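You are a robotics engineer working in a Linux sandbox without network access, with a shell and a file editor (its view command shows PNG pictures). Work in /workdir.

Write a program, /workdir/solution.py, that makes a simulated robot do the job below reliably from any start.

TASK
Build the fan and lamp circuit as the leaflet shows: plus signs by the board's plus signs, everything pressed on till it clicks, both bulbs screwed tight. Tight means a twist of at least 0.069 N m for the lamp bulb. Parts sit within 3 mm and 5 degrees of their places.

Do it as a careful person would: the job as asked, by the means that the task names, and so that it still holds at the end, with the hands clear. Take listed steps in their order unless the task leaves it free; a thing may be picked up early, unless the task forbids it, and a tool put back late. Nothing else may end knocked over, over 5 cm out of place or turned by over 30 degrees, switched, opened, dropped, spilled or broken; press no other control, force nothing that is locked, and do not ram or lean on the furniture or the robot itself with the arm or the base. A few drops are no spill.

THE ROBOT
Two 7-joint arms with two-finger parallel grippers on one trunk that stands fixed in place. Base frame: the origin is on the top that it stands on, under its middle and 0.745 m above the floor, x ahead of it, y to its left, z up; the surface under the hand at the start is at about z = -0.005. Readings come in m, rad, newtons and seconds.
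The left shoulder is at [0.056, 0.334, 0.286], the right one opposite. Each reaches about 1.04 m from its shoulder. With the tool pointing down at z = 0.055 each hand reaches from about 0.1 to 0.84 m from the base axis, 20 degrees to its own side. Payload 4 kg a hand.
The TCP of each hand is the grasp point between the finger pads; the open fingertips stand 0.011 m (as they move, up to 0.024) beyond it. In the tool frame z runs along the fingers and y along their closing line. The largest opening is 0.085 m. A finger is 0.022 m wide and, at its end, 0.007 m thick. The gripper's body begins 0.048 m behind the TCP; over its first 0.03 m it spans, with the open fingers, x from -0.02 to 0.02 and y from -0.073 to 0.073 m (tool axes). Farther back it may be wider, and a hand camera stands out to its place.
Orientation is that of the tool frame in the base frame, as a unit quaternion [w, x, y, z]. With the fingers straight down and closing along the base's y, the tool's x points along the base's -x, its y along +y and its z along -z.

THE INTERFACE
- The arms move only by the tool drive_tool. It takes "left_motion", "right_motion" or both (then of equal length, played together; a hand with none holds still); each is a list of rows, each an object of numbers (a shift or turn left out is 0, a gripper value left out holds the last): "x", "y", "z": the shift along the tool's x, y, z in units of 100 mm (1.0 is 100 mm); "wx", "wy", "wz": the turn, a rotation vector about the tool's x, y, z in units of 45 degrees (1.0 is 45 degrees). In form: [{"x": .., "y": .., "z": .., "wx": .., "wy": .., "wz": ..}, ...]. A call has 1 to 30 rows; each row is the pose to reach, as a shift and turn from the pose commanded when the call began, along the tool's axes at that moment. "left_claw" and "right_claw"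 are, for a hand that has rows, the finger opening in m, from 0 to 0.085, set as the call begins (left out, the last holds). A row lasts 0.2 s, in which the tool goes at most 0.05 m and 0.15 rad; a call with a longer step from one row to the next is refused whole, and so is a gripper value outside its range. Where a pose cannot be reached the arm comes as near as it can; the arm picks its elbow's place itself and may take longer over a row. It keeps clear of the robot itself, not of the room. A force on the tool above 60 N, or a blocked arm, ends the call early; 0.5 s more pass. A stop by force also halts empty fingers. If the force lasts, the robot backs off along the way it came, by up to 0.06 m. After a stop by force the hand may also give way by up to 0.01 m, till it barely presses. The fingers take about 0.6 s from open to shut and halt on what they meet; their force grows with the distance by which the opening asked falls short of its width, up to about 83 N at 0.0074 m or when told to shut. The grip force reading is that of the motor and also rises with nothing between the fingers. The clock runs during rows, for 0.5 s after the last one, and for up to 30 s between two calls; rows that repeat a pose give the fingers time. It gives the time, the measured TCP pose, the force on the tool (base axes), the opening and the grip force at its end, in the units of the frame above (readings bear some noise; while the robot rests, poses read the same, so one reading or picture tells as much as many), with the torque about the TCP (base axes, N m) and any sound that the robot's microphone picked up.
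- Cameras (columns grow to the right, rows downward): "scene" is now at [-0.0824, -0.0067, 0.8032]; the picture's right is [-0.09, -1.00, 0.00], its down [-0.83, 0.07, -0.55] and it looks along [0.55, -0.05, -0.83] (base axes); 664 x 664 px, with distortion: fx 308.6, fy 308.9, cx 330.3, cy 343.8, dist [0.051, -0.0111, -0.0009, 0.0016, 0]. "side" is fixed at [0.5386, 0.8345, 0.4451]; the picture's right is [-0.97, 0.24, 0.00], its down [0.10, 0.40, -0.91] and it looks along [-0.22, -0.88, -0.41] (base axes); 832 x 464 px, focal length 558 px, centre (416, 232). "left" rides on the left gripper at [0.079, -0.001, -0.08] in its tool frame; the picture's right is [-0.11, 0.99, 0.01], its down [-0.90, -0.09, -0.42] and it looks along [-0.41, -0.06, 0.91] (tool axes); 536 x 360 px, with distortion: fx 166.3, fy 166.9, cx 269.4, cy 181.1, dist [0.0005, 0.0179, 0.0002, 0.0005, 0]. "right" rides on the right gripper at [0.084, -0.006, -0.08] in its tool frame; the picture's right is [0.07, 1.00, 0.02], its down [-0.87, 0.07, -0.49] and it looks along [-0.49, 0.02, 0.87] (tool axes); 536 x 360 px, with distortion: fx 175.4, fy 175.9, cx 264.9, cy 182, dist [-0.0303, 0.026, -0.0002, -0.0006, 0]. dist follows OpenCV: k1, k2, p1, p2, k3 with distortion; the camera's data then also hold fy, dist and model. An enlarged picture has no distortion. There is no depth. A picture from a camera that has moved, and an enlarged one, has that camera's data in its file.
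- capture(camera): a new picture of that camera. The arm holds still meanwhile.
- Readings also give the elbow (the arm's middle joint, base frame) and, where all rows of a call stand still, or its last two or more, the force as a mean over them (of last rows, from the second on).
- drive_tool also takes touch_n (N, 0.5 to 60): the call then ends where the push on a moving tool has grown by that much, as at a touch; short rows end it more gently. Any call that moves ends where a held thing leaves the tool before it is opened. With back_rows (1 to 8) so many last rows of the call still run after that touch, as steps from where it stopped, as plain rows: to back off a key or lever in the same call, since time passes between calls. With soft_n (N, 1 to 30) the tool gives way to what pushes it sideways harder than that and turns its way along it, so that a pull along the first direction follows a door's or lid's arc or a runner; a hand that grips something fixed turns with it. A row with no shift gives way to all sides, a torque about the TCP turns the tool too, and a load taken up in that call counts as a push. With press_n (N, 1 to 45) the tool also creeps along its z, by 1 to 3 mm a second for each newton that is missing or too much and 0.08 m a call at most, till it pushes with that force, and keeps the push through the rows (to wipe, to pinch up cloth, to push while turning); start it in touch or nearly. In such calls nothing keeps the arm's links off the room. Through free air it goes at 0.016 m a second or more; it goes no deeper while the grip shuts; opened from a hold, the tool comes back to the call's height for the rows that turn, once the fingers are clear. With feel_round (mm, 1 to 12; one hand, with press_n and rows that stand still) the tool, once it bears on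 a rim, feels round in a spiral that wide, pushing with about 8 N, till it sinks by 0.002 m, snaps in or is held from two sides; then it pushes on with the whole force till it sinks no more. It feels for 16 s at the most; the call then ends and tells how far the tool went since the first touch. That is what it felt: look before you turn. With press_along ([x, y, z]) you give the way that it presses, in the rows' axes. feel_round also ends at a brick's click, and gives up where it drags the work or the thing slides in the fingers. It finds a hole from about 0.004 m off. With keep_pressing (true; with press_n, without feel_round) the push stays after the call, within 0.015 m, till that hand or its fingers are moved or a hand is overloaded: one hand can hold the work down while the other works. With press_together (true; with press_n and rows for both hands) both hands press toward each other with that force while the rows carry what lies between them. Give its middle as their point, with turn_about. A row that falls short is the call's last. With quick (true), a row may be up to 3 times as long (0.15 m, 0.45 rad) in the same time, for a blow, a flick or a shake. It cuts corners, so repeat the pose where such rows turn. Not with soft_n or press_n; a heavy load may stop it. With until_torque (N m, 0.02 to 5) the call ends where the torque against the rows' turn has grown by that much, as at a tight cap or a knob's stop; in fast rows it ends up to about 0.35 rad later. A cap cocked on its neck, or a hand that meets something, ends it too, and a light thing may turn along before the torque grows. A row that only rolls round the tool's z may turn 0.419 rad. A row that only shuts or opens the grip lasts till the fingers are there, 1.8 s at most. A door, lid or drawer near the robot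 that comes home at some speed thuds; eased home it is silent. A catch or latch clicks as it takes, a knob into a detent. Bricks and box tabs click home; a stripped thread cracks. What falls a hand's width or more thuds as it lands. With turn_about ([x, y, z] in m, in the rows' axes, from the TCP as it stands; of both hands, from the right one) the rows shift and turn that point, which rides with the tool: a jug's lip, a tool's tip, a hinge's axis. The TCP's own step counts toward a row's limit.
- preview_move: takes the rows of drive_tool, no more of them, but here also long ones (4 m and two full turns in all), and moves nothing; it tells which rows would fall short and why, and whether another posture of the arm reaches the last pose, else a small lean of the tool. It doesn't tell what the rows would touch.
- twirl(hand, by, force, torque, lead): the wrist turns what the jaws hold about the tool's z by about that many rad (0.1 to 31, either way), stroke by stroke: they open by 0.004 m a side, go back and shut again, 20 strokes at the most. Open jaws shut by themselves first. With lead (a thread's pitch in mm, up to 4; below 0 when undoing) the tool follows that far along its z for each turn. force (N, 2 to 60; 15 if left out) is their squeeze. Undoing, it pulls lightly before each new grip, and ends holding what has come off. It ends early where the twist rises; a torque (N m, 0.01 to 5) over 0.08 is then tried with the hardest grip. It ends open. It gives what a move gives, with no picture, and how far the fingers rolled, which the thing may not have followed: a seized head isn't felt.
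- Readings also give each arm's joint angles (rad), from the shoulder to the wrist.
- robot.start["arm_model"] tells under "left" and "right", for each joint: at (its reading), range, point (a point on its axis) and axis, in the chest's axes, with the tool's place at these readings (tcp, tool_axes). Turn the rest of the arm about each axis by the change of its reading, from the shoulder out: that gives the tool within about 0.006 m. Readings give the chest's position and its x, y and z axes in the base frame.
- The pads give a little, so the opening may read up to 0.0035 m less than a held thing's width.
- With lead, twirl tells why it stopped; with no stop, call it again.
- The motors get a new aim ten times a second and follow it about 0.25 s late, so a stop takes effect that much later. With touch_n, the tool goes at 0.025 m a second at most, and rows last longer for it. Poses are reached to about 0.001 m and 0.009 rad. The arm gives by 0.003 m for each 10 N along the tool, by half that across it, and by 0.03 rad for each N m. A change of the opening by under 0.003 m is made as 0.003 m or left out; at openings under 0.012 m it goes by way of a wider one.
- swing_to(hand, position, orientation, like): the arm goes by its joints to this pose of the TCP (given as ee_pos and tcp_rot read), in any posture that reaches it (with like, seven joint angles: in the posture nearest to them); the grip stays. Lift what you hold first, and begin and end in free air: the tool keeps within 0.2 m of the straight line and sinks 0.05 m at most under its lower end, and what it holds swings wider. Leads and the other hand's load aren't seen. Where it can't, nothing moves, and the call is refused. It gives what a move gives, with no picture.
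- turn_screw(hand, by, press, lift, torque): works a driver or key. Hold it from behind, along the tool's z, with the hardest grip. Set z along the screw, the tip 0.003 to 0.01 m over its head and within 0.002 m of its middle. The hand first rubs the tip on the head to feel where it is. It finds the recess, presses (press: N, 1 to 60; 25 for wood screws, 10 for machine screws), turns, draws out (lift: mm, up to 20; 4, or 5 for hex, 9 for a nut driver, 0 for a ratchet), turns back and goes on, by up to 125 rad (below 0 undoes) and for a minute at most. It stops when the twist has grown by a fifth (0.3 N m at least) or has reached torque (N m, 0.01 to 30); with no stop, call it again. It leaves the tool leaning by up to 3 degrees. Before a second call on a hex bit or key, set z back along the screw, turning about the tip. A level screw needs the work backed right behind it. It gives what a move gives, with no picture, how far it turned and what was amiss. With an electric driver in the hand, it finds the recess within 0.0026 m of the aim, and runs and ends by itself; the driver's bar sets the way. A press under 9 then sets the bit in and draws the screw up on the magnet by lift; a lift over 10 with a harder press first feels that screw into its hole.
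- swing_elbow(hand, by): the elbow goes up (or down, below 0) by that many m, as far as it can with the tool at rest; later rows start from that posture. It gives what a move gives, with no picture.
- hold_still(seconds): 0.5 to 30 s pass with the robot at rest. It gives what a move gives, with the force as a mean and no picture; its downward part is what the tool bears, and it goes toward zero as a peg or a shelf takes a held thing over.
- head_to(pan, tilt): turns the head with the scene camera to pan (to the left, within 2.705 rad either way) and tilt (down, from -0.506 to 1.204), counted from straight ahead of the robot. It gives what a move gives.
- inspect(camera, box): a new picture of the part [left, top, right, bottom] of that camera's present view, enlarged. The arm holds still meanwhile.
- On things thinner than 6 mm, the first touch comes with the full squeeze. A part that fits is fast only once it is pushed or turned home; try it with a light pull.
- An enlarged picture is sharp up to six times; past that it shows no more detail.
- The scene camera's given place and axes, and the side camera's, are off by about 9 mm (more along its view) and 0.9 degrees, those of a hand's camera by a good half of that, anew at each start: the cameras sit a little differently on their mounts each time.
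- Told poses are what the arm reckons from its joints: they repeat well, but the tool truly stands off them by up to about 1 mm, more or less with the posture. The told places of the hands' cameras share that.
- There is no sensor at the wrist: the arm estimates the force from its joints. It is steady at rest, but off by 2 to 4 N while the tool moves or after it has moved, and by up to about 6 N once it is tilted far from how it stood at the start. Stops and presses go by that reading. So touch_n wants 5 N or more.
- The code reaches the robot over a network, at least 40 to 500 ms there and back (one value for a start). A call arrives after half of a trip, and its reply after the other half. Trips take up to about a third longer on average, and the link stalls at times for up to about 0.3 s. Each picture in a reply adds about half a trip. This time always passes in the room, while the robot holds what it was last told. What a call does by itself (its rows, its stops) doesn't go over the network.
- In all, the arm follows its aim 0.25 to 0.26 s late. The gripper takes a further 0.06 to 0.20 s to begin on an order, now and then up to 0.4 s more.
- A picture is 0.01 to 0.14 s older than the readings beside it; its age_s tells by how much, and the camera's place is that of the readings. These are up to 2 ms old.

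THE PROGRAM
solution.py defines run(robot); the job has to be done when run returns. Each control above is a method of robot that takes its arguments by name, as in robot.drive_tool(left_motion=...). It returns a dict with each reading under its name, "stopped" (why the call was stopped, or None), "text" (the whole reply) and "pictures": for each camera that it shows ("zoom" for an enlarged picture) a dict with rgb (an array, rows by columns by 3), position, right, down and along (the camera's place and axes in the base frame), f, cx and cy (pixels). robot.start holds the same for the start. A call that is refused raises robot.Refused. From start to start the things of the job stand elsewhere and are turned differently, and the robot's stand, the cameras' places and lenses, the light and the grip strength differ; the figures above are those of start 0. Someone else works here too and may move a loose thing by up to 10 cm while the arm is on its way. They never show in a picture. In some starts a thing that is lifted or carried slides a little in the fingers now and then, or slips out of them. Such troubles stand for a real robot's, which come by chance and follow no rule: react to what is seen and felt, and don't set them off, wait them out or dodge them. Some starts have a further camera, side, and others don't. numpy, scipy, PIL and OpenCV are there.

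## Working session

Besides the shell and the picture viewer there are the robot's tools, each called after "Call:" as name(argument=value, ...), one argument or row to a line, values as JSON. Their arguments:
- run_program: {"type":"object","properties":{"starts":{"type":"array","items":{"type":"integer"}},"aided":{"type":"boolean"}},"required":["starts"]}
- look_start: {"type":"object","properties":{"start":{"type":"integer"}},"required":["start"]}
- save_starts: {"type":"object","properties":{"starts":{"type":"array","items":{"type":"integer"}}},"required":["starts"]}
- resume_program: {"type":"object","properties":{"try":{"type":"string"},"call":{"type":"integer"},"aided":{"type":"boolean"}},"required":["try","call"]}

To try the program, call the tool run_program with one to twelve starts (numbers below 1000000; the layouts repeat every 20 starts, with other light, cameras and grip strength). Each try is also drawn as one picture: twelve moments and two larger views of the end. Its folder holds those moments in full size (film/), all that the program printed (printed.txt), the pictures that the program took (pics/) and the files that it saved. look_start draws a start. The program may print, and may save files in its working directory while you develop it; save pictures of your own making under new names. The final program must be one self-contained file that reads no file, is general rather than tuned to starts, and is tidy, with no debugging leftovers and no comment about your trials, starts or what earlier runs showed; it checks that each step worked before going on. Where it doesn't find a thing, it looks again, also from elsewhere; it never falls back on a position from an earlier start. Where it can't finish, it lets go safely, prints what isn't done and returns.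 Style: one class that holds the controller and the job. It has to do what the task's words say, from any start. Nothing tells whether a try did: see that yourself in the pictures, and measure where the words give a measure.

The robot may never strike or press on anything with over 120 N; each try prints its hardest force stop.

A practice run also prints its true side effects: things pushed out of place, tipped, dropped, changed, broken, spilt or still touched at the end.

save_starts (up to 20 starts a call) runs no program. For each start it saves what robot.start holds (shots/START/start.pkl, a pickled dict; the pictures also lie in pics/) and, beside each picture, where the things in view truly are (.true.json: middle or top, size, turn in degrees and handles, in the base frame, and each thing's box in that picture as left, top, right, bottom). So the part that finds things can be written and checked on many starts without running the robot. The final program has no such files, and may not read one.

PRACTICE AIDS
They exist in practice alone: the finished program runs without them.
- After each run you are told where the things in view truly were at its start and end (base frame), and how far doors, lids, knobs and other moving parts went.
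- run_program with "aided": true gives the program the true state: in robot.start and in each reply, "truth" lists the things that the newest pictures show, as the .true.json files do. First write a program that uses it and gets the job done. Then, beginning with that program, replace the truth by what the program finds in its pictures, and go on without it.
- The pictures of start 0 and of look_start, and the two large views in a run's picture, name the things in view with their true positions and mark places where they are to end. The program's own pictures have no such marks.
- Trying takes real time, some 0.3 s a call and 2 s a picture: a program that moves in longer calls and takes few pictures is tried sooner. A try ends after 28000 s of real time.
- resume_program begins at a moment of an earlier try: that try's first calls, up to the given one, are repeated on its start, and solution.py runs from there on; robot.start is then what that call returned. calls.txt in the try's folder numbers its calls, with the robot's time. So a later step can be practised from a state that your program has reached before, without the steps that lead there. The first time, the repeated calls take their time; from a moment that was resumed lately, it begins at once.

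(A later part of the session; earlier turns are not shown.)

```bash
cd /workdir && ls runs/022_start133 | grep -v pkl; sed -n 303,308p runs/022_start133/calls.txt | cut -c1-600; for d in runs/02[02]_*; do grep -v " picture " $d/log.txt | awk -v D=${d: -3} '/press_n/ && !/STOP/ {c=4} c>0 {print D, $0; c--}' | grep -v "SEAT\|held\|SITS" | sed -E 's/stopped in row [0-9]+ \((left|right) hand\): //; s/the (left|right) tool went since the first touch/went/; s/d=\[0.0,0.0,0.0\] //' | cut -c1-200; done
```

```text
calls.txt
film
film.png
joints.txt
log.txt
pics
printed.txt
solution.py
303 557.6 s drive_tool
304 575.6 s drive_tool
305 577.9 s drive_tool
306 580.0 s drive_tool
307 581.6 s drive_tool
308 584.0 s swing_to
121   #258 t=420.6 drive R press_n=38 feel_round=4 n=5 p=[0.4208,-0.0605,0.038] F=[-1.0,-0.2,10.0] w=0.0232 g=64.6 | went: [0.0001, -0.0003, -0.0001]
121   #259 t=422.9 drive R press_n=45 n=9 p=[0.4209,-0.0601,0.0367] F=[-9.7,-6.7,46.0] w=0.0232 g=64.7 | heard: snap
121   #260 t=424.5 drive R claw=0.0386 n=1 p=[0.4208,-0.0602,0.0366] F=[-0.9,-0.3,1.7] w=0.0388 g=0.1
121   #261 t=426.1 drive R d=[0.6,0.5,-98.0] n=5 p=[0.4212,-0.0618,0.1142] F=[3.4,-0.5,2.4] w=0.0388 g=0.1
121   #302 t=503.3 drive R press_n=38 feel_round=4 n=5 p=[0.3112,-0.1471,0.0401] F=[0.3,-1.1,8.9] w=0.0228 g=65.5 | went: [-0.0001, -0.0002, 0.0]
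121   #303 t=505.6 drive R press_n=45 n=9 p=[0.3115,-0.1472,0.0391] F=[-4.5,-3.1,45.7] w=0.0228 g=65.0 | heard: snap
121   #304 t=507.2 drive R claw=0.0386 n=1 p=[0.3114,-0.1472,0.039] F=[0.1,-0.6,1.3] w=0.0388 g=0.1
121   #305 t=508.8 drive R d=[16.8,-0.2,-94.1] n=5 p=[0.3115,-0.1478,0.1182] F=[0.6,0.4,2.9] w=0.0388 g=0.0
122   #262 t=442.4 drive R press_n=45 n=9 p=[0.2694,0.0488,0.0356] F=[-7.5,-11.5,45.3] w=0.0511 g=54.4 | heard: snap
122   #263 t=444.3 drive R claw=0.0667 n=1 p=[0.2694,0.0488,0.0356] F=[-1.7,-0.1,0.8] w=0.0667 g=0.0
122   #264 t=446.2 drive R d=[-0.2,-0.2,-100.4] n=6 p=[0.2697,0.0493,0.1163] F=[-0.7,0.5,0.1] w=0.0667 g=0.1
122   #303 t=531.5 drive L press_n=45 n=9 p=[0.3206,0.0176,0.0384] F=[-2.8,9.1,43.3] w=0.0235 g=54.9 | heard: snap
122   #304 t=533.1 drive L claw=0.0391 n=1 p=[0.3205,0.0176,0.0383] F=[0.0,0.5,1.1] w=0.0391 g=0.1
122   #305 t=534.8 drive L d=[-0.8,-0.2,-97.7] n=5 p=[0.3201,0.018,0.1179] F=[0.8,-0.5,0.1] w=0.0391 g=0.0
122   #346 t=610.4 drive L press_n=45 n=9 p=[0.3922,-0.1563,0.0383] F=[-10.2,12.5,44.2] w=0.0233 g=54.7 | heard: snap
122   #347 t=612.1 drive L claw=0.0391 n=1 p=[0.3922,-0.1563,0.0383] F=[-0.3,-0.6,0.5] w=0.0391 g=0.1
122   #348 t=613.8 drive L d=[0.2,-0.4,-97.7] n=5 p=[0.3914,-0.1558,0.1104] F=[-0.1,-0.3,0.5] w=0.0391 g=0.0
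122   #424 t=762.1 drive R press_n=38 feel_round=4 n=5 p=[0.3833,0.0194,0.0419] F=[-9.1,9.9,6.6] w=0.0233 g=55.1 | went: [0.0002, -0.0007, -0.0001]
122   #425 t=764.6 drive R press_n=45 n=9 p=[0.3829,0.0196,0.0406] F=[-16.8,0.5,44.7] w=0.0233 g=53.6 | heard: snap
122   #426 t=766.2 drive R claw=0.0391 n=1 p=[0.3829,0.0195,0.0406] F=[-1.5,-0.6,-0.5] w=0.0391 g=0.1
122   #427 t=767.9 drive R d=[-0.2,-1.3,-95.4] n=5 p=[0.3873,0.0122,0.1127] F=[-0.4,0.5,-0.4] w=0.0391 g=0.0
122   #447 t=801.0 drive R press_n=45 n=9 p=[0.3853,-0.0374,0.0415] F=[-10.4,-8.3,44.8] w=0.0233 g=54.6 | heard: snap
122   #448 t=803.1 drive R claw=0.0391 n=1 p=[0.3854,-0.0375,0.0414] F=[-1.0,0.4,1.2] w=0.0391 g=0.0
122   #449 t=804.9 drive R d=[-0.0,0.2,-94.6] n=5 p=[0.3854,-0.0373,0.1159] F=[-0.3,0.4,-0.4] w=0.0391 g=0.0
122   #533 t=969.4 drive R press_n=8 feel_round=3 n=5 p=[0.3808,0.02,0.0589] F=[-0.6,-2.7,9.7] w=0.0223 g=54.5 | went: [-0.0026, -0.0004, -0.0039]
122   #534 t=1031.3 twirl R by=18 lead=1.5 torque=0.15 p=[0.384,0.0202,0.0564] F=[-2.7,-0.4,0.5] w=0.0343 g=0.1 | fingers rolled: 15.359 / strokes: 6
122   #535 t=1069.6 twirl R by=6 lead=0.7 torque=0.15 p=[0.383,0.0203,0.0563] F=[-1.6,-0.6,1.7] w=0.0341 g=0.2 STOP the twist at the wrist rose to the torque asked for | fingers rolled: 5.376 / stroke
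125   #267 t=428.3 drive L press_n=38 feel_round=4 n=5 p=[0.3398,-0.117,0.0405] F=[-0.4,-1.4,5.5] w=0.0221 g=52.5 | went: [-0.0002, 0.0003, 0.0]
125   #268 t=430.6 drive L press_n=45 n=9 p=[0.3404,-0.1172,0.0392] F=[-6.8,10.8,44.4] w=0.0221 g=52.8 | heard: snap
125   #269 t=432.2 drive L claw=0.0378 n=1 p=[0.3404,-0.1171,0.0391] F=[-0.5,0.0,0.4] w=0.0381 g=0.1
125   #270 t=433.8 drive L d=[0.0,0.2,-98.1] n=5 p=[0.3396,-0.1161,0.1133] F=[0.5,-0.2,-1.0] w=0.0381 g=0.0
125   #287 t=468.5 drive L press_n=38 feel_round=4 n=5 p=[0.3448,-0.1718,0.0425] F=[-1.6,-0.3,2.7] w=0.0224 g=52.6 | went: [0.0008, -0.0001, -0.0002]
125   #288 t=470.8 drive L press_n=45 n=9 p=[0.3447,-0.1717,0.0413] F=[-9.5,14.3,45.0] w=0.0224 g=52.2 | heard: snap
125   #289 t=472.2 drive L claw=0.0378 n=1 p=[0.3447,-0.1715,0.0412] F=[0.6,-0.4,-1.6] w=0.0381 g=0.0
125   #290 t=473.7 drive L d=[-33.6,-0.1,-90.0] n=5 p=[0.3462,-0.1706,0.1101] F=[1.8,1.1,-1.7] w=0.0381 g=0.1
127   #174 t=299.2 drive R press_n=38 feel_round=4 n=5 p=[0.4355,-0.0622,0.0443] F=[-8.3,5.0,9.2] w=0.0459 g=41.9 | went: [-0.0001, -0.0003, -0.0009]
127   #175 t=300.8 drive R d=[46.0,-0.3,-80.0] n=5 p=[0.4392,-0.0667,0.133] F=[1.3,0.7,-1.5] w=0.0459 g=42.2
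127   #176 t=301.8 swing R dq=0.024 p=[0.4358,-0.0614,0.1484] F=[0.4,1.7,-0.4] w=0.0459 g=42.1
127   #181 t=318.6 drive R press_n=45 n=9 p=[0.4328,-0.062,0.0377] F=[-13.4,-9.5,41.1] w=0.0459 g=43.0
127   #182 t=320.2 drive R d=[58.7,0.1,-79.5] n=5 p=[0.4357,-0.0621,0.1177] F=[1.2,0.5,-0.4] w=0.0459 g=42.6
127 PRINT bridge: it doesn't click; trying again
127   #183 t=321.0 drive R d=[11.0,-0.0,-15.3] n=1 p=[0.4361,-0.0621,0.1365] F=[0.8,0.7,-1.3] w=0.0459 g=42.5
128   #232 t=423.8 drive R press_n=38 feel_round=4 n=5 p=[0.3098,0.0912,0.0408] F=[-1.3,-1.2,7.3] w=0.0237 g=30.4 | went: [0.0001, -0.0002, 0.0]
128   #233 t=426.4 drive R press_n=45 n=9 p=[0.3095,0.0909,0.0396] F=[-7.7,-12.4,45.6] w=0.0237 g=30.7 | heard: snap
128   #234 t=428.0 drive R claw=0.0394 n=1 p=[0.3095,0.0909,0.0395] F=[-0.2,-0.5,0.3] w=0.0397 g=0.1
128   #235 t=429.8 drive R d=[0.4,0.4,-97.2] n=5 p=[0.3101,0.0897,0.1145] F=[-0.5,-0.9,-1.1] w=0.04 g=0.1
128   #386 t=720.0 drive R press_n=38 feel_round=4 n=5 p=[0.4193,0.0442,0.0409] F=[-5.1,5.2,6.3] w=0.0237 g=30.5 | went: [0.0006, -0.0005, 0.0]
128   #387 t=722.6 drive R press_n=45 n=9 p=[0.4191,0.0443,0.0396] F=[-15.0,-5.3,46.2] w=0.0237 g=30.7 | heard: snap
128   #388 t=724.2 drive R claw=0.0394 n=1 p=[0.419,0.0443,0.0395] F=[0.4,1.1,1.2] w=0.0397 g=0.1
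128   #389 t=726.0 drive R d=[-0.2,-0.8,-97.2] n=5 p=[0.4226,0.0404,0.1141] F=[-0.4,0.9,0.1] w=0.04 g=0.1
128   #446 t=842.5 drive R press_n=38 feel_round=4 n=5 p=[0.3756,-0.0621,0.0435] F=[-0.9,4.0,8.3] w=0.0515 g=30.4 | went: [-0.0002, -0.0003, -0.0023]
128   #447 t=845.0 drive R press_n=45 n=9 p=[0.3758,-0.0613,0.0353] F=[-5.6,-1.9,45.8] w=0.0515 g=30.7 | heard: snap
128   #448 t=846.8 drive R claw=0.0673 n=1 p=[0.3758,-0.0613,0.0354] F=[1.6,1.7,0.2] w=0.0672 g=0.1
128   #449 t=848.8 drive R d=[-51.9,0.2,-87.1] n=6 p=[0.3764,-0.065,0.1171] F=[0.8,1.3,-0.1] w=0.0672 g=0.1
129   #264 t=494.1 drive R press_n=38 feel_round=4 n=5 p=[0.3318,-0.0208,0.0344] F=[1.8,1.3,5.8] w=0.0208 g=74.1 | went: [-0.0003, -0.0001, 0.0001]
129   #265 t=496.6 drive R press_n=45 n=9 p=[0.3318,-0.0205,0.0334] F=[-3.9,-6.7,44.3] w=0.0208 g=73.5 | heard: snap
129   #266 t=498.4 drive R claw=0.0365 n=1 p=[0.3318,-0.0206,0.0333] F=[0.1,0.3,-0.5] w=0.0364 g=0.1
129   #267 t=500.1 drive R d=[0.6,0.2,-98.8] n=5 p=[0.3307,-0.0216,0.1125] F=[0.0,1.3,-1.5] w=0.0364 g=0.1
129   #542 t=1140.6 drive R press_n=8 feel_round=3 n=5 p=[0.3912,-0.0655,0.0533] F=[5.4,8.1,5.8] w=0.0204 g=73.7 | went: [-0.0003, -0.0003, -0.0002]
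129   #543 t=1202.0 twirl R by=18 lead=1.5 torque=0.15 p=[0.3922,-0.0656,0.0518] F=[-1.8,-0.7,-0.6] w=0.0308 g=0.0 | fingers rolled: 15.184 / strokes: 6
129   #544 t=1232.7 twirl R by=6 lead=0.7 torque=0.15 p=[0.3918,-0.0657,0.0517] F=[-0.2,0.1,-1.2] w=0.03 g=0.0 | fingers rolled: 6.004 / strokes: 3
131   #148 t=282.4 drive L press_n=38 feel_round=4 n=5 p=[0.4087,-0.3367,0.047] F=[0.5,2.6,8.5] w=0.024 g=35.0 | went: [-0.0001, 0.0001, -0.0046]
131   #149 t=284.9 drive L press_n=45 n=9 p=[0.409,-0.3368,0.0436] F=[-8.7,22.9,45.7] w=0.024 g=34.5 | heard: snap
131   #150 t=286.4 drive L claw=0.0394 n=1 p=[0.409,-0.3366,0.0437] F=[-0.9,3.0,1.3] w=0.0401 g=0.0
131   #151 t=288.1 drive L d=[-49.1,1.0,-81.8] n=5 p=[0.4057,-0.3359,0.1018] F=[-0.1,1.0,1.8] w=0.0401 g=0.1
131   #184 t=349.7 drive R press_n=45 n=9 p=[0.4011,-0.4595,0.0414] F=[-7.3,4.9,46.6] w=0.0235 g=34.3 | heard: snap
131   #185 t=351.6 drive R claw=0.0394 n=1 p=[0.401,-0.4596,0.0413] F=[0.7,3.3,-0.1] w=0.0401 g=0.0
131   #186 t=353.2 drive R d=[-1.1,0.0,-97.8] n=5 p=[0.4007,-0.4594,0.122] F=[-0.4,2.4,-0.8] w=0.0401 g=0.0
131   #221 t=441.2 drive L press_n=38 feel_round=4 n=5 p=[0.2476,-0.2707,0.0444] F=[-2.5,2.0,9.0] w=0.0235 g=34.3 | went: [-0.0005, -0.0003, -0.0001]
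131   #222 t=443.6 drive L press_n=45 n=9 p=[0.2479,-0.2703,0.0434] F=[-5.3,14.6,43.4] w=0.0235 g=34.9 | heard: snap
131   #223 t=445.7 drive L claw=0.0394 n=1 p=[0.2479,-0.2702,0.0433] F=[-1.7,0.1,1.4] w=0.0401 g=0.0
131   #224 t=447.3 drive L d=[-17.3,-0.9,-94.2] n=5 p=[0.2475,-0.2701,0.1113] F=[-1.3,-0.4,0.3] w=0.0401 g=0.1
131   #260 t=532.8 drive L press_n=45 n=9 p=[0.2933,-0.3046,0.0438] F=[-9.2,23.9,45.4] w=0.0235 g=34.8 | heard: snap
131   #261 t=534.4 drive L claw=0.0394 n=1 p=[0.2933,-0.3044,0.0437] F=[-1.6,1.5,0.7] w=0.0401 g=0.1
131   #262 t=536.1 drive L d=[-16.9,-0.0,-93.9] n=5 p=[0.2937,-0.3042,0.1079] F=[-1.7,0.5,-0.2] w=0.0401 g=0.0
131   #453 t=914.5 drive R press_n=8 feel_round=3 n=5 p=[0.3582,-0.3077,0.0658] F=[-7.3,6.3,7.4] w=0.0235 g=34.5 | went: [-0.0001, 0.0002, 0.0002]
131   #454 t=979.0 twirl R by=18 lead=1.5 torque=0.15 p=[0.3595,-0.3078,0.0629] F=[-0.6,3.2,1.1] w=0.0353 g=0.1 | fingers rolled: 17.977 / strokes: 6
131   #455 t=1004.8 twirl R by=6 lead=0.7 torque=0.15 p=[0.3596,-0.308,0.0625] F=[-0.3,2.6,0.1] w=0.0353 g=0.1 STOP the twist at the wrist rose to the torque asked for | fingers rolled: 2.705 / stroke
132   #216 t=368.3 drive L press_n=45 n=9 p=[0.2861,0.0185,0.0403] F=[-3.6,10.9,45.2] w=0.0236 g=62.5 | heard: snap
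132   #217 t=370.1 drive L claw=0.0395 n=1 p=[0.2861,0.0185,0.0404] F=[2.1,1.3,1.9] w=0.0392 g=0.0
132   #218 t=371.7 drive L d=[-0.0,0.3,-97.1] n=5 p=[0.286,0.0181,0.1205] F=[2.1,1.6,0.1] w=0.0392 g=0.1
132   #357 t=629.7 drive L press_n=45 n=9 p=[0.4034,-0.0157,0.0427] F=[-6.2,8.2,43.4] w=0.0236 g=62.7 | heard: snap
132   #358 t=631.3 drive L claw=0.0395 n=1 p=[0.4033,-0.0156,0.0426] F=[2.6,-0.8,1.2] w=0.0396 g=0.0
132   #359 t=633.6 drive L d=[-33.2,0.0,-88.8] n=5 p=[0.4032,-0.0162,0.1151] F=[2.7,0.5,0.9] w=0.0396 g=0.1
133   #157 t=274.2 drive R press_n=38 feel_round=4 n=5 p=[0.4265,-0.0203,0.0435] F=[-1.1,1.0,8.1] w=0.0215 g=87.4 | went: [-0.0002, -0.0002, -0.0008]
133   #158 t=275.8 drive R d=[-0.5,-0.0,-91.2] n=5 p=[0.4268,-0.0222,0.1305] F=[1.9,-1.0,-1.0] w=0.0215 g=88.0
133   #159 t=276.7 swing R dq=0.021 p=[0.426,-0.0193,0.1467] F=[1.6,0.4,0.1] w=0.0215 g=87.8
133   #304 t=575.6 drive L press_n=38 feel_round=4 n=5 p=[0.3848,-0.1553,0.0378] F=[2.8,-4.1,4.9] w=0.0215 g=87.1 | went: [0.0001, -0.0002, -0.0001]
133   #305 t=577.9 drive L press_n=45 n=9 p=[0.3847,-0.1553,0.0375] F=[-6.4,11.5,46.2] w=0.0215 g=88.0
133   #306 t=580.0 drive L d=[1.0,0.6,-97.2] n=5 p=[0.3873,-0.1588,0.0448] F=[1.9,-4.4,9.8] w=0.0215 g=87.9 STOP the arm was blocked
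133 PRINT buzzer: the arm was blocked; the commanded pose is now the measured one; trying again
133   #307 t=581.6 drive L d=[-0.7,0.5,-89.9] n=5 p=[0.3862,-0.1561,0.1279] F=[-0.5,-1.1,-1.0] w=0.0215 g=87.9
133   #326 t=620.7 drive L press_n=45 n=9 p=[0.3835,-0.1555,0.0365] F=[-10.2,14.8,44.9] w=0.0215 g=87.2 | heard: snap
133   #327 t=622.7 drive L claw=0.0372 n=1 p=[0.3835,-0.1555,0.0364] F=[-0.5,-1.7,-1.4] w=0.0372 g=0.0
133   #328 t=624.2 drive L d=[-0.4,-0.0,-98.3] n=5 p=[0.3836,-0.1545,0.1073] F=[1.3,-0.4,-0.7] w=0.0372 g=0.0
133   #414 t=799.7 drive R press_n=38 feel_round=4 n=5 p=[0.3811,-0.0456,0.0373] F=[3.3,1.6,4.0] w=0.0215 g=87.5 | went: [-0.0001, -0.0004, 0.0]
133   #415 t=802.1 drive R press_n=45 n=9 p=[0.3816,-0.0453,0.0361] F=[-3.0,-3.1,42.2] w=0.0215 g=87.9 | heard: snap
133   #416 t=803.7 drive R claw=0.0372 n=1 p=[0.3816,-0.0453,0.036] F=[1.8,-0.2,-0.4] w=0.0372 g=0.0
133   #417 t=805.2 drive R d=[0.2,-0.2,-98.7] n=5 p=[0.3796,-0.0463,0.1157] F=[0.9,0.4,-1.6] w=0.0372 g=0.0
133   #534 t=1141.7 drive L press_n=8 feel_round=3 n=5 p=[0.3813,-0.0461,0.0567] F=[-1.2,2.4,6.9] w=0.0213 g=87.3 | went: [0.0005, -0.0005, 0.0003]
133   #535 t=1200.9 twirl L by=18 lead=1.5 torque=0.15 p=[0.3807,-0.0464,0.0538] F=[0.0,-1.7,0.8] w=0.0315 g=0.1 | fingers rolled: 13.963 / strokes: 5
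133   #536 t=1235.5 twirl L by=6 lead=0.7 torque=0.15 p=[0.3803,-0.0458,0.0529] F=[-1.2,-0.7,0.1] w=0.0315 g=0.1 STOP the twist at the wrist rose to the torque asked for | fingers rolled: 3.334 / stro
133   #559 t=1285.3 drive R press_n=45 n=9 p=[0.3553,-0.1031,0.0837] F=[-6.4,-7.4,45.2] w=0.0147 g=87.3 | heard: snap
133   #560 t=1286.9 drive R claw=0.0307 n=1 p=[0.3552,-0.1032,0.0836] F=[2.0,-0.5,-0.7] w=0.0307 g=0.1
133   #561 t=1288.0 drive R d=[-0.1,0.1,-51.1] n=3 p=[0.3554,-0.103,0.117] F=[2.0,-0.6,-0.8] w=0.0307 g=0.1
134   #167 t=295.1 drive R press_n=38 feel_round=4 n=5 p=[0.4534,-0.0244,0.0452] F=[-5.8,4.7,9.0] w=0.0204 g=90.3 | went: [0.0003, -0.0001, -0.0005]
134   #168 t=296.8 drive R d=[-0.3,0.5,-92.0] n=5 p=[0.4561,-0.0295,0.1327] F=[0.8,-0.5,-0.5] w=0.0204 g=90.7
134   #169 t=297.8 swing R dq=0.019 p=[0.4514,-0.0244,0.148] F=[1.8,-0.5,-1.5] w=0.0204 g=90.7
134   #172 t=317.7 drive R press_n=45 feel_round=6 n=5 p=[0.4538,-0.0245,0.0448] F=[-15.0,-0.1,9.5] w=0.0204 g=90.8 | went: [0.0011, -0.0001, -0.0009]
134   #173 t=319.3 drive R d=[-0.4,2.1,-92.4] n=5 p=[0.4612,-0.027,0.1344] F=[0.9,0.8,-1.9] w=0.0204 g=90.6
134 PRINT bridge: it doesn't click; trying again
134   #251 t=482.0 drive L press_n=38 feel_round=4 n=5 p=[0.3053,0.0119,0.0481] F=[-1.6,-1.4,6.1] w=0.0204 g=91.0 | went: [0.0, -0.0002, 0.0]
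134   #252 t=483.7 drive L d=[-14.8,-0.2,-87.9] n=5 p=[0.3041,0.0124,0.1339] F=[-1.2,-0.3,0.3] w=0.0204 g=91.0
134   #253 t=484.7 swing L dq=0.019 p=[0.3053,0.0118,0.1506] F=[-3.2,2.2,-0.7] w=0.0204 g=90.8
134   #323 t=628.6 drive R press_n=45 n=9 p=[0.4233,-0.1559,0.0379] F=[-9.4,-5.5,46.2] w=0.0204 g=91.0 | heard: snap
134   #324 t=630.5 drive R claw=0.0361 n=1 p=[0.4233,-0.156,0.0378] F=[1.2,0.2,0.5] w=0.036 g=0.1
134   #325 t=632.1 drive R d=[0.0,0.0,-99.4] n=5 p=[0.4223,-0.1551,0.1198] F=[1.5,1.0,-0.7] w=0.036 g=0.0
134   #527 t=1168.8 drive R press_n=8 feel_round=3 n=5 p=[0.4106,-0.0516,0.0577] F=[-6.9,0.0,8.5] w=0.0201 g=90.6 | went: [-0.0017, 0.0011, -0.0037]
134   #528 t=1233.7 twirl R by=18 lead=1.5 torque=0.15 p=[0.4113,-0.0527,0.0544] F=[1.0,-2.0,-0.5] w=0.0304 g=0.0 | fingers rolled: 17.977 / strokes: 6
134   #529 t=1259.1 twirl R by=6 lead=0.7 torque=0.15 p=[0.4117,-0.0522,0.054] F=[1.9,0.3,0.0] w=0.0296 g=0.0 STOP the twist at the wrist rose to the torque asked for | fingers rolled: 2.461 / strokes
135   #535 t=1257.9 drive R press_n=45 n=9 p=[0.318,0.2081,0.0311] F=[-8.2,-19.5,45.5] w=0.0315 g=55.3 | heard: snap
135   #536 t=1259.3 drive R claw=0.0479 n=1 p=[0.318,0.208,0.031] F=[-0.1,-1.6,2.2] w=0.0479 g=0.1
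135   #537 t=1261.0 drive R d=[-0.2,-0.2,-99.9] n=5 p=[0.3185,0.2083,0.1048] F=[0.0,-0.9,0.7] w=0.0479 g=0.1
137   #289 t=545.0 drive L press_n=45 n=9 p=[0.2538,-0.3267,0.0391] F=[-4.3,22.2,45.1] w=0.0216 g=63.0 | heard: snap
137   #290 t=546.5 drive L claw=0.0373 n=1 p=[0.2538,-0.3266,0.0389] F=[0.6,-1.2,0.7] w=0.0372 g=0.0
137   #291 t=548.1 drive L d=[0.0,0.0,-98.1] n=5 p=[0.2531,-0.3262,0.1053] F=[1.6,-0.1,-1.2] w=0.0372 g=0.2
137   #388 t=736.6 drive L press_n=45 n=9 p=[0.3067,-0.3279,0.04] F=[-7.1,20.9,43.8] w=0.0216 g=62.9 | heard: snap
137   #389 t=738.1 drive L claw=0.0373 n=1 p=[0.3068,-0.3277,0.0399] F=[1.3,-0.9,1.6] w=0.0375 g=0.0
137   #390 t=739.9 drive L d=[-17.6,-0.2,-95.5] n=5 p=[0.3068,-0.3283,0.1057] F=[0.2,-0.5,-1.9] w=0.0375 g=0.1
137   #558 t=1291.1 drive R press_n=45 n=9 p=[0.2837,-0.4375,0.0877] F=[-5.2,2.3,45.5] w=0.0144 g=62.2 | heard: snap
137   #559 t=1293.0 drive R claw=0.0307 n=1 p=[0.2835,-0.4375,0.0875] F=[-1.6,-0.4,0.1] w=0.0312 g=0.0
137   #560 t=1294.3 drive R d=[10.0,-0.0,-48.4] n=3 p=[0.2836,-0.4375,0.124] F=[-0.3,-1.1,-0.4] w=0.0312 g=0.0
138   #236 t=462.4 drive R press_n=38 feel_round=4 n=5 p=[0.2791,0.1211,0.0411] F=[-9.4,9.8,6.8] w=0.0216 g=43.0 | went: [0.0001, -0.0008, 0.0001]
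138   #237 t=464.9 drive R press_n=45 n=9 p=[0.2789,0.1215,0.0397] F=[-14.6,-1.8,44.2] w=0.0216 g=42.8 | heard: snap
138   #238 t=466.8 drive R claw=0.0372 n=1 p=[0.2788,0.1216,0.0396] F=[-1.2,0.7,0.9] w=0.0376 g=0.2
138   #239 t=468.4 drive R d=[-0.1,0.1,-98.4] n=5 p=[0.2837,0.1141,0.1142] F=[-1.9,1.7,-0.2] w=0.0376 g=0.0
138   #273 t=540.0 drive R press_n=45 n=9 p=[0.3221,0.0867,0.0398] F=[-8.7,-11.4,42.6] w=0.0216 g=42.6 | heard: snap
138   #274 t=541.7 drive R claw=0.0372 n=1 p=[0.322,0.0867,0.0398] F=[-1.0,1.2,0.2] w=0.0376 g=0.0
138   #275 t=543.4 drive R d=[0.2,0.2,-98.2] n=5 p=[0.3218,0.0883,0.1164] F=[-0.7,1.1,0.2] w=0.0376 g=0.1
138   #346 t=691.9 drive R press_n=38 feel_round=4 n=5 p=[0.3081,-0.0751,0.0455] F=[-0.2,0.1,4.3] w=0.0216 g=43.3 | went: [-0.0001, -0.0003, -0.0001]
138   #347 t=694.4 drive R press_n=45 n=9 p=[0.308,-0.075,0.0384] F=[-7.1,-5.7,47.4] w=0.0216 g=42.7 | heard: snap
138   #348 t=696.3 drive R claw=0.0372 n=1 p=[0.308,-0.0751,0.0386] F=[-0.4,1.3,-0.1] w=0.0376 g=0.1
138   #349 t=698.0 drive R d=[-0.0,-0.2,-99.4] n=5 p=[0.3071,-0.0749,0.1203] F=[-1.0,0.2,1.1] w=0.0376 g=0.0
138   #381 t=769.4 drive R press_n=38 feel_round=4 n=5 p=[0.3779,0.0813,0.0412] F=[-6.0,15.8,4.6] w=0.0216 g=42.7 | went: [-0.0001, -0.0006, 0.0]
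138   #382 t=771.9 drive R press_n=45 n=9 p=[0.378,0.0813,0.04] F=[-14.3,4.9,43.7] w=0.0216 g=42.9 | heard: snap
138   #383 t=773.6 drive R claw=0.0372 n=1 p=[0.378,0.0813,0.04] F=[-1.0,1.2,-0.5] w=0.0376 g=0.0
138   #384 t=775.2 drive R d=[0.1,-2.0,-98.0] n=5 p=[0.3811,0.0715,0.1121] F=[-2.0,0.8,-0.4] w=0.0376 g=0.0 | heard: pop
138   #486 t=989.0 drive R press_n=38 feel_round=4 n=5 p=[0.3724,0.0288,0.042] F=[-5.8,13.8,5.3] w=0.0216 g=42.6 | went: [0.0001, -0.0006, 0.0]
138   #487 t=991.5 drive R press_n=45 n=9 p=[0.3723,0.029,0.0408] F=[-14.2,5.1,47.0] w=0.0216 g=43.2 | heard: snap
138   #488 t=993.4 drive R claw=0.0372 n=1 p=[0.3724,0.0291,0.0407] F=[-0.7,1.4,0.8] w=0.0376 g=0.0
138   #489 t=995.1 drive R d=[16.1,-1.1,-96.0] n=5 p=[0.3739,0.0208,0.1164] F=[-0.7,1.6,0.9] w=0.0376 g=0.2
138   #520 t=1071.0 drive R press_n=38 feel_round=4 n=5 p=[0.3418,-0.0254,0.0463] F=[-14.0,6.6,9.1] w=0.0216 g=43.1 | went: [0.0006, -0.0006, -0.0006]
138   #521 t=1073.4 drive R press_n=45 n=9 p=[0.3414,-0.0253,0.0393] F=[-18.3,1.4,41.8] w=0.0216 g=42.3 | heard: snap
138   #522 t=1075.1 drive R claw=0.0372 n=1 p=[0.3412,-0.0253,0.0393] F=[-1.0,1.1,0.3] w=0.0376 g=0.1
138   #523 t=1076.8 drive R d=[-1.6,-0.9,-98.7] n=5 p=[0.3482,-0.0287,0.1198] F=[-2.1,0.2,0.4] w=0.0376 g=0.1
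138   #631 t=1487.4 drive L press_n=38 feel_round=4 n=5 p=[0.3409,-0.0277,0.0887] F=[3.2,5.3,9.1] w=0.0143 g=42.9 | went: [-0.0005, -0.0027, 0.0004]
138   #632 t=1489.9 drive L press_n=45 n=9 p=[0.341,-0.0274,0.0877] F=[-1.5,11.5,46.1] w=0.0143 g=42.4 | heard: snap
138   #633 t=1491.4 drive L claw=0.0306 n=1 p=[0.3409,-0.0273,0.0877] F=[1.7,1.8,0.8] w=0.0312 g=0.2
138   #634 t=1492.7 drive L d=[-0.4,0.6,-50.3] n=3 p=[0.3387,-0.0282,0.1165] F=[0.2,-0.5,-0.5] w=0.0312 g=0.0
138   #652 t=1551.3 drive R press_n=38 feel_round=4 n=5 p=[0.3558,0.1479,0.0399] F=[-8.9,15.8,3.1] w=0.0332 g=42.5 | went: [0.0001, -0.0006, 0.0]
138   #653 t=1553.8 drive R press_n=45 n=9 p=[0.3556,0.1484,0.0387] F=[-18.3,2.1,44.7] w=0.0332 g=42.8 | heard: snap
138   #654 t=1555.3 drive R claw=0.0492 n=1 p=[0.3554,0.1484,0.0386] F=[-1.7,1.3,0.1] w=0.0495 g=0.2
138   #655 t=1557.0 drive R d=[0.4,1.0,-99.4] n=5 p=[0.3626,0.1367,0.1102] F=[-0.9,0.3,-1.0] w=0.0495 g=0.2 | heard: pop
139   #259 t=445.0 drive R press_n=38 feel_round=4 n=5 p=[0.4354,0.0514,0.0336] F=[-2.7,4.0,7.2] w=0.0208 g=88.0 | went: [0.0004, -0.0006, 0.0]
139   #260 t=447.4 drive R press_n=45 n=9 p=[0.4349,0.0519,0.0324] F=[-10.8,-7.1,44.9] w=0.0208 g=87.4 | heard: snap
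139   #261 t=449.0 drive R claw=0.0364 n=1 p=[0.4348,0.0518,0.0324] F=[-0.7,0.1,-0.7] w=0.0365 g=0.0
139   #262 t=450.7 drive R d=[0.3,-0.0,-99.0] n=5 p=[0.4365,0.0478,0.1066] F=[0.3,0.1,-1.2] w=0.0365 g=0.1
139   #538 t=1050.2 drive L press_n=8 feel_round=3 n=5 p=[0.3834,-0.0261,0.0515] F=[0.9,-2.6,9.8] w=0.0205 g=87.3 | went: [-0.0007, 0.0001, -0.0036] / hardest press of base, trunk or arm so far: 64 N
139   #539 t=1121.5 twirl L by=18 lead=1.5 torque=0.15 p=[0.3853,-0.0259,0.0482] F=[-1.4,0.0,-0.3] w=0.0297 g=0.0 STOP the twist at the wrist rose to the torque asked for | hardest press of base, trun
139   #540 t=1132.7 twirl L by=6 lead=0.7 torque=0.15 p=[0.3859,-0.0259,0.0477] F=[0.9,0.6,-1.6] w=0.0297 g=0.1 STOP the twist at the wrist rose to the torque asked for | hardest press of base, trunk 
139   #558 t=1180.4 drive R press_n=38 feel_round=4 n=5 p=[0.3543,-0.0797,0.0798] F=[-10.7,9.5,7.2] w=0.014 g=87.1 | went: [0.0007, -0.0017, 0.0] / hardest press of base, trunk or arm so far: 64 N
139   #559 t=1182.7 drive R press_n=45 n=9 p=[0.3542,-0.0786,0.0783] F=[-15.8,5.0,45.0] w=0.014 g=88.2 | heard: snap / hardest press of base, trunk or arm so far: 64 N
139   #560 t=1184.1 drive R claw=0.0301 n=1 p=[0.3539,-0.0787,0.0784] F=[0.3,0.2,-0.9] w=0.0305 g=0.0 | hardest press of base, trunk or arm so far: 64 N
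139   #561 t=1185.3 drive R d=[-0.5,-0.0,-53.0] n=3 p=[0.3601,-0.0871,0.1136] F=[-0.9,-0.2,-1.6] w=0.0305 g=0.0 | hardest press of base, trunk or arm so far: 64 N
139   #577 t=1233.4 drive R press_n=38 feel_round=4 n=5 p=[0.3662,0.0888,0.033] F=[-2.4,4.2,2.8] w=0.0321 g=87.7 | went: [0.0005, -0.0006, 0.0] / hardest press of base, trunk or arm so far: 64 N
139   #578 t=1235.8 drive R press_n=45 n=9 p=[0.366,0.0892,0.0319] F=[-9.1,-7.2,44.1] w=0.0321 g=87.1 | heard: snap / hardest press of base, trunk or arm so far: 64 N
139   #579 t=1237.4 drive R claw=0.048 n=1 p=[0.3659,0.0891,0.0318] F=[0.3,1.5,-2.5] w=0.0475 g=0.1 | hardest press of base, trunk or arm so far: 64 N
139   #580 t=1238.9 drive R d=[0.0,0.2,-99.6] n=5 p=[0.369,0.0846,0.1076] F=[0.0,0.0,-2.0] w=0.0475 g=0.0 | hardest press of base, trunk or arm so far: 64 N
140   #241 t=484.5 drive R press_n=38 feel_round=4 n=5 p=[0.3056,0.0129,0.0382] F=[-0.9,1.0,8.3] w=0.0208 g=33.1 | went: [0.0, -0.0004, 0.0]
140   #242 t=486.9 drive R press_n=45 n=9 p=[0.3058,0.0131,0.0369] F=[-4.9,-7.1,45.1] w=0.0208 g=33.2 | heard: snap
140   #243 t=488.7 drive R claw=0.0364 n=1 p=[0.3058,0.013,0.0368] F=[0.9,0.2,1.0] w=0.0368 g=0.1
140   #244 t=490.4 drive R d=[17.4,0.1,-96.3] n=5 p=[0.3054,0.0115,0.1154] F=[0.8,-0.7,0.2] w=0.0368 g=0.0
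140   #503 t=1191.7 drive R press_n=45 n=9 p=[0.3282,0.0752,0.0344] F=[-9.3,-11.4,44.7] w=0.032 g=33.0 | heard: snap
140   #504 t=1193.6 drive R claw=0.048 n=1 p=[0.3282,0.0751,0.0343] F=[-0.6,-0.3,0.6] w=0.0483 g=0.0
140   #505 t=1195.5 drive R d=[-0.2,0.2,-100.4] n=6 p=[0.328,0.075,0.1142] F=[0.5,1.4,0.0] w=0.0483 g=0.0
```

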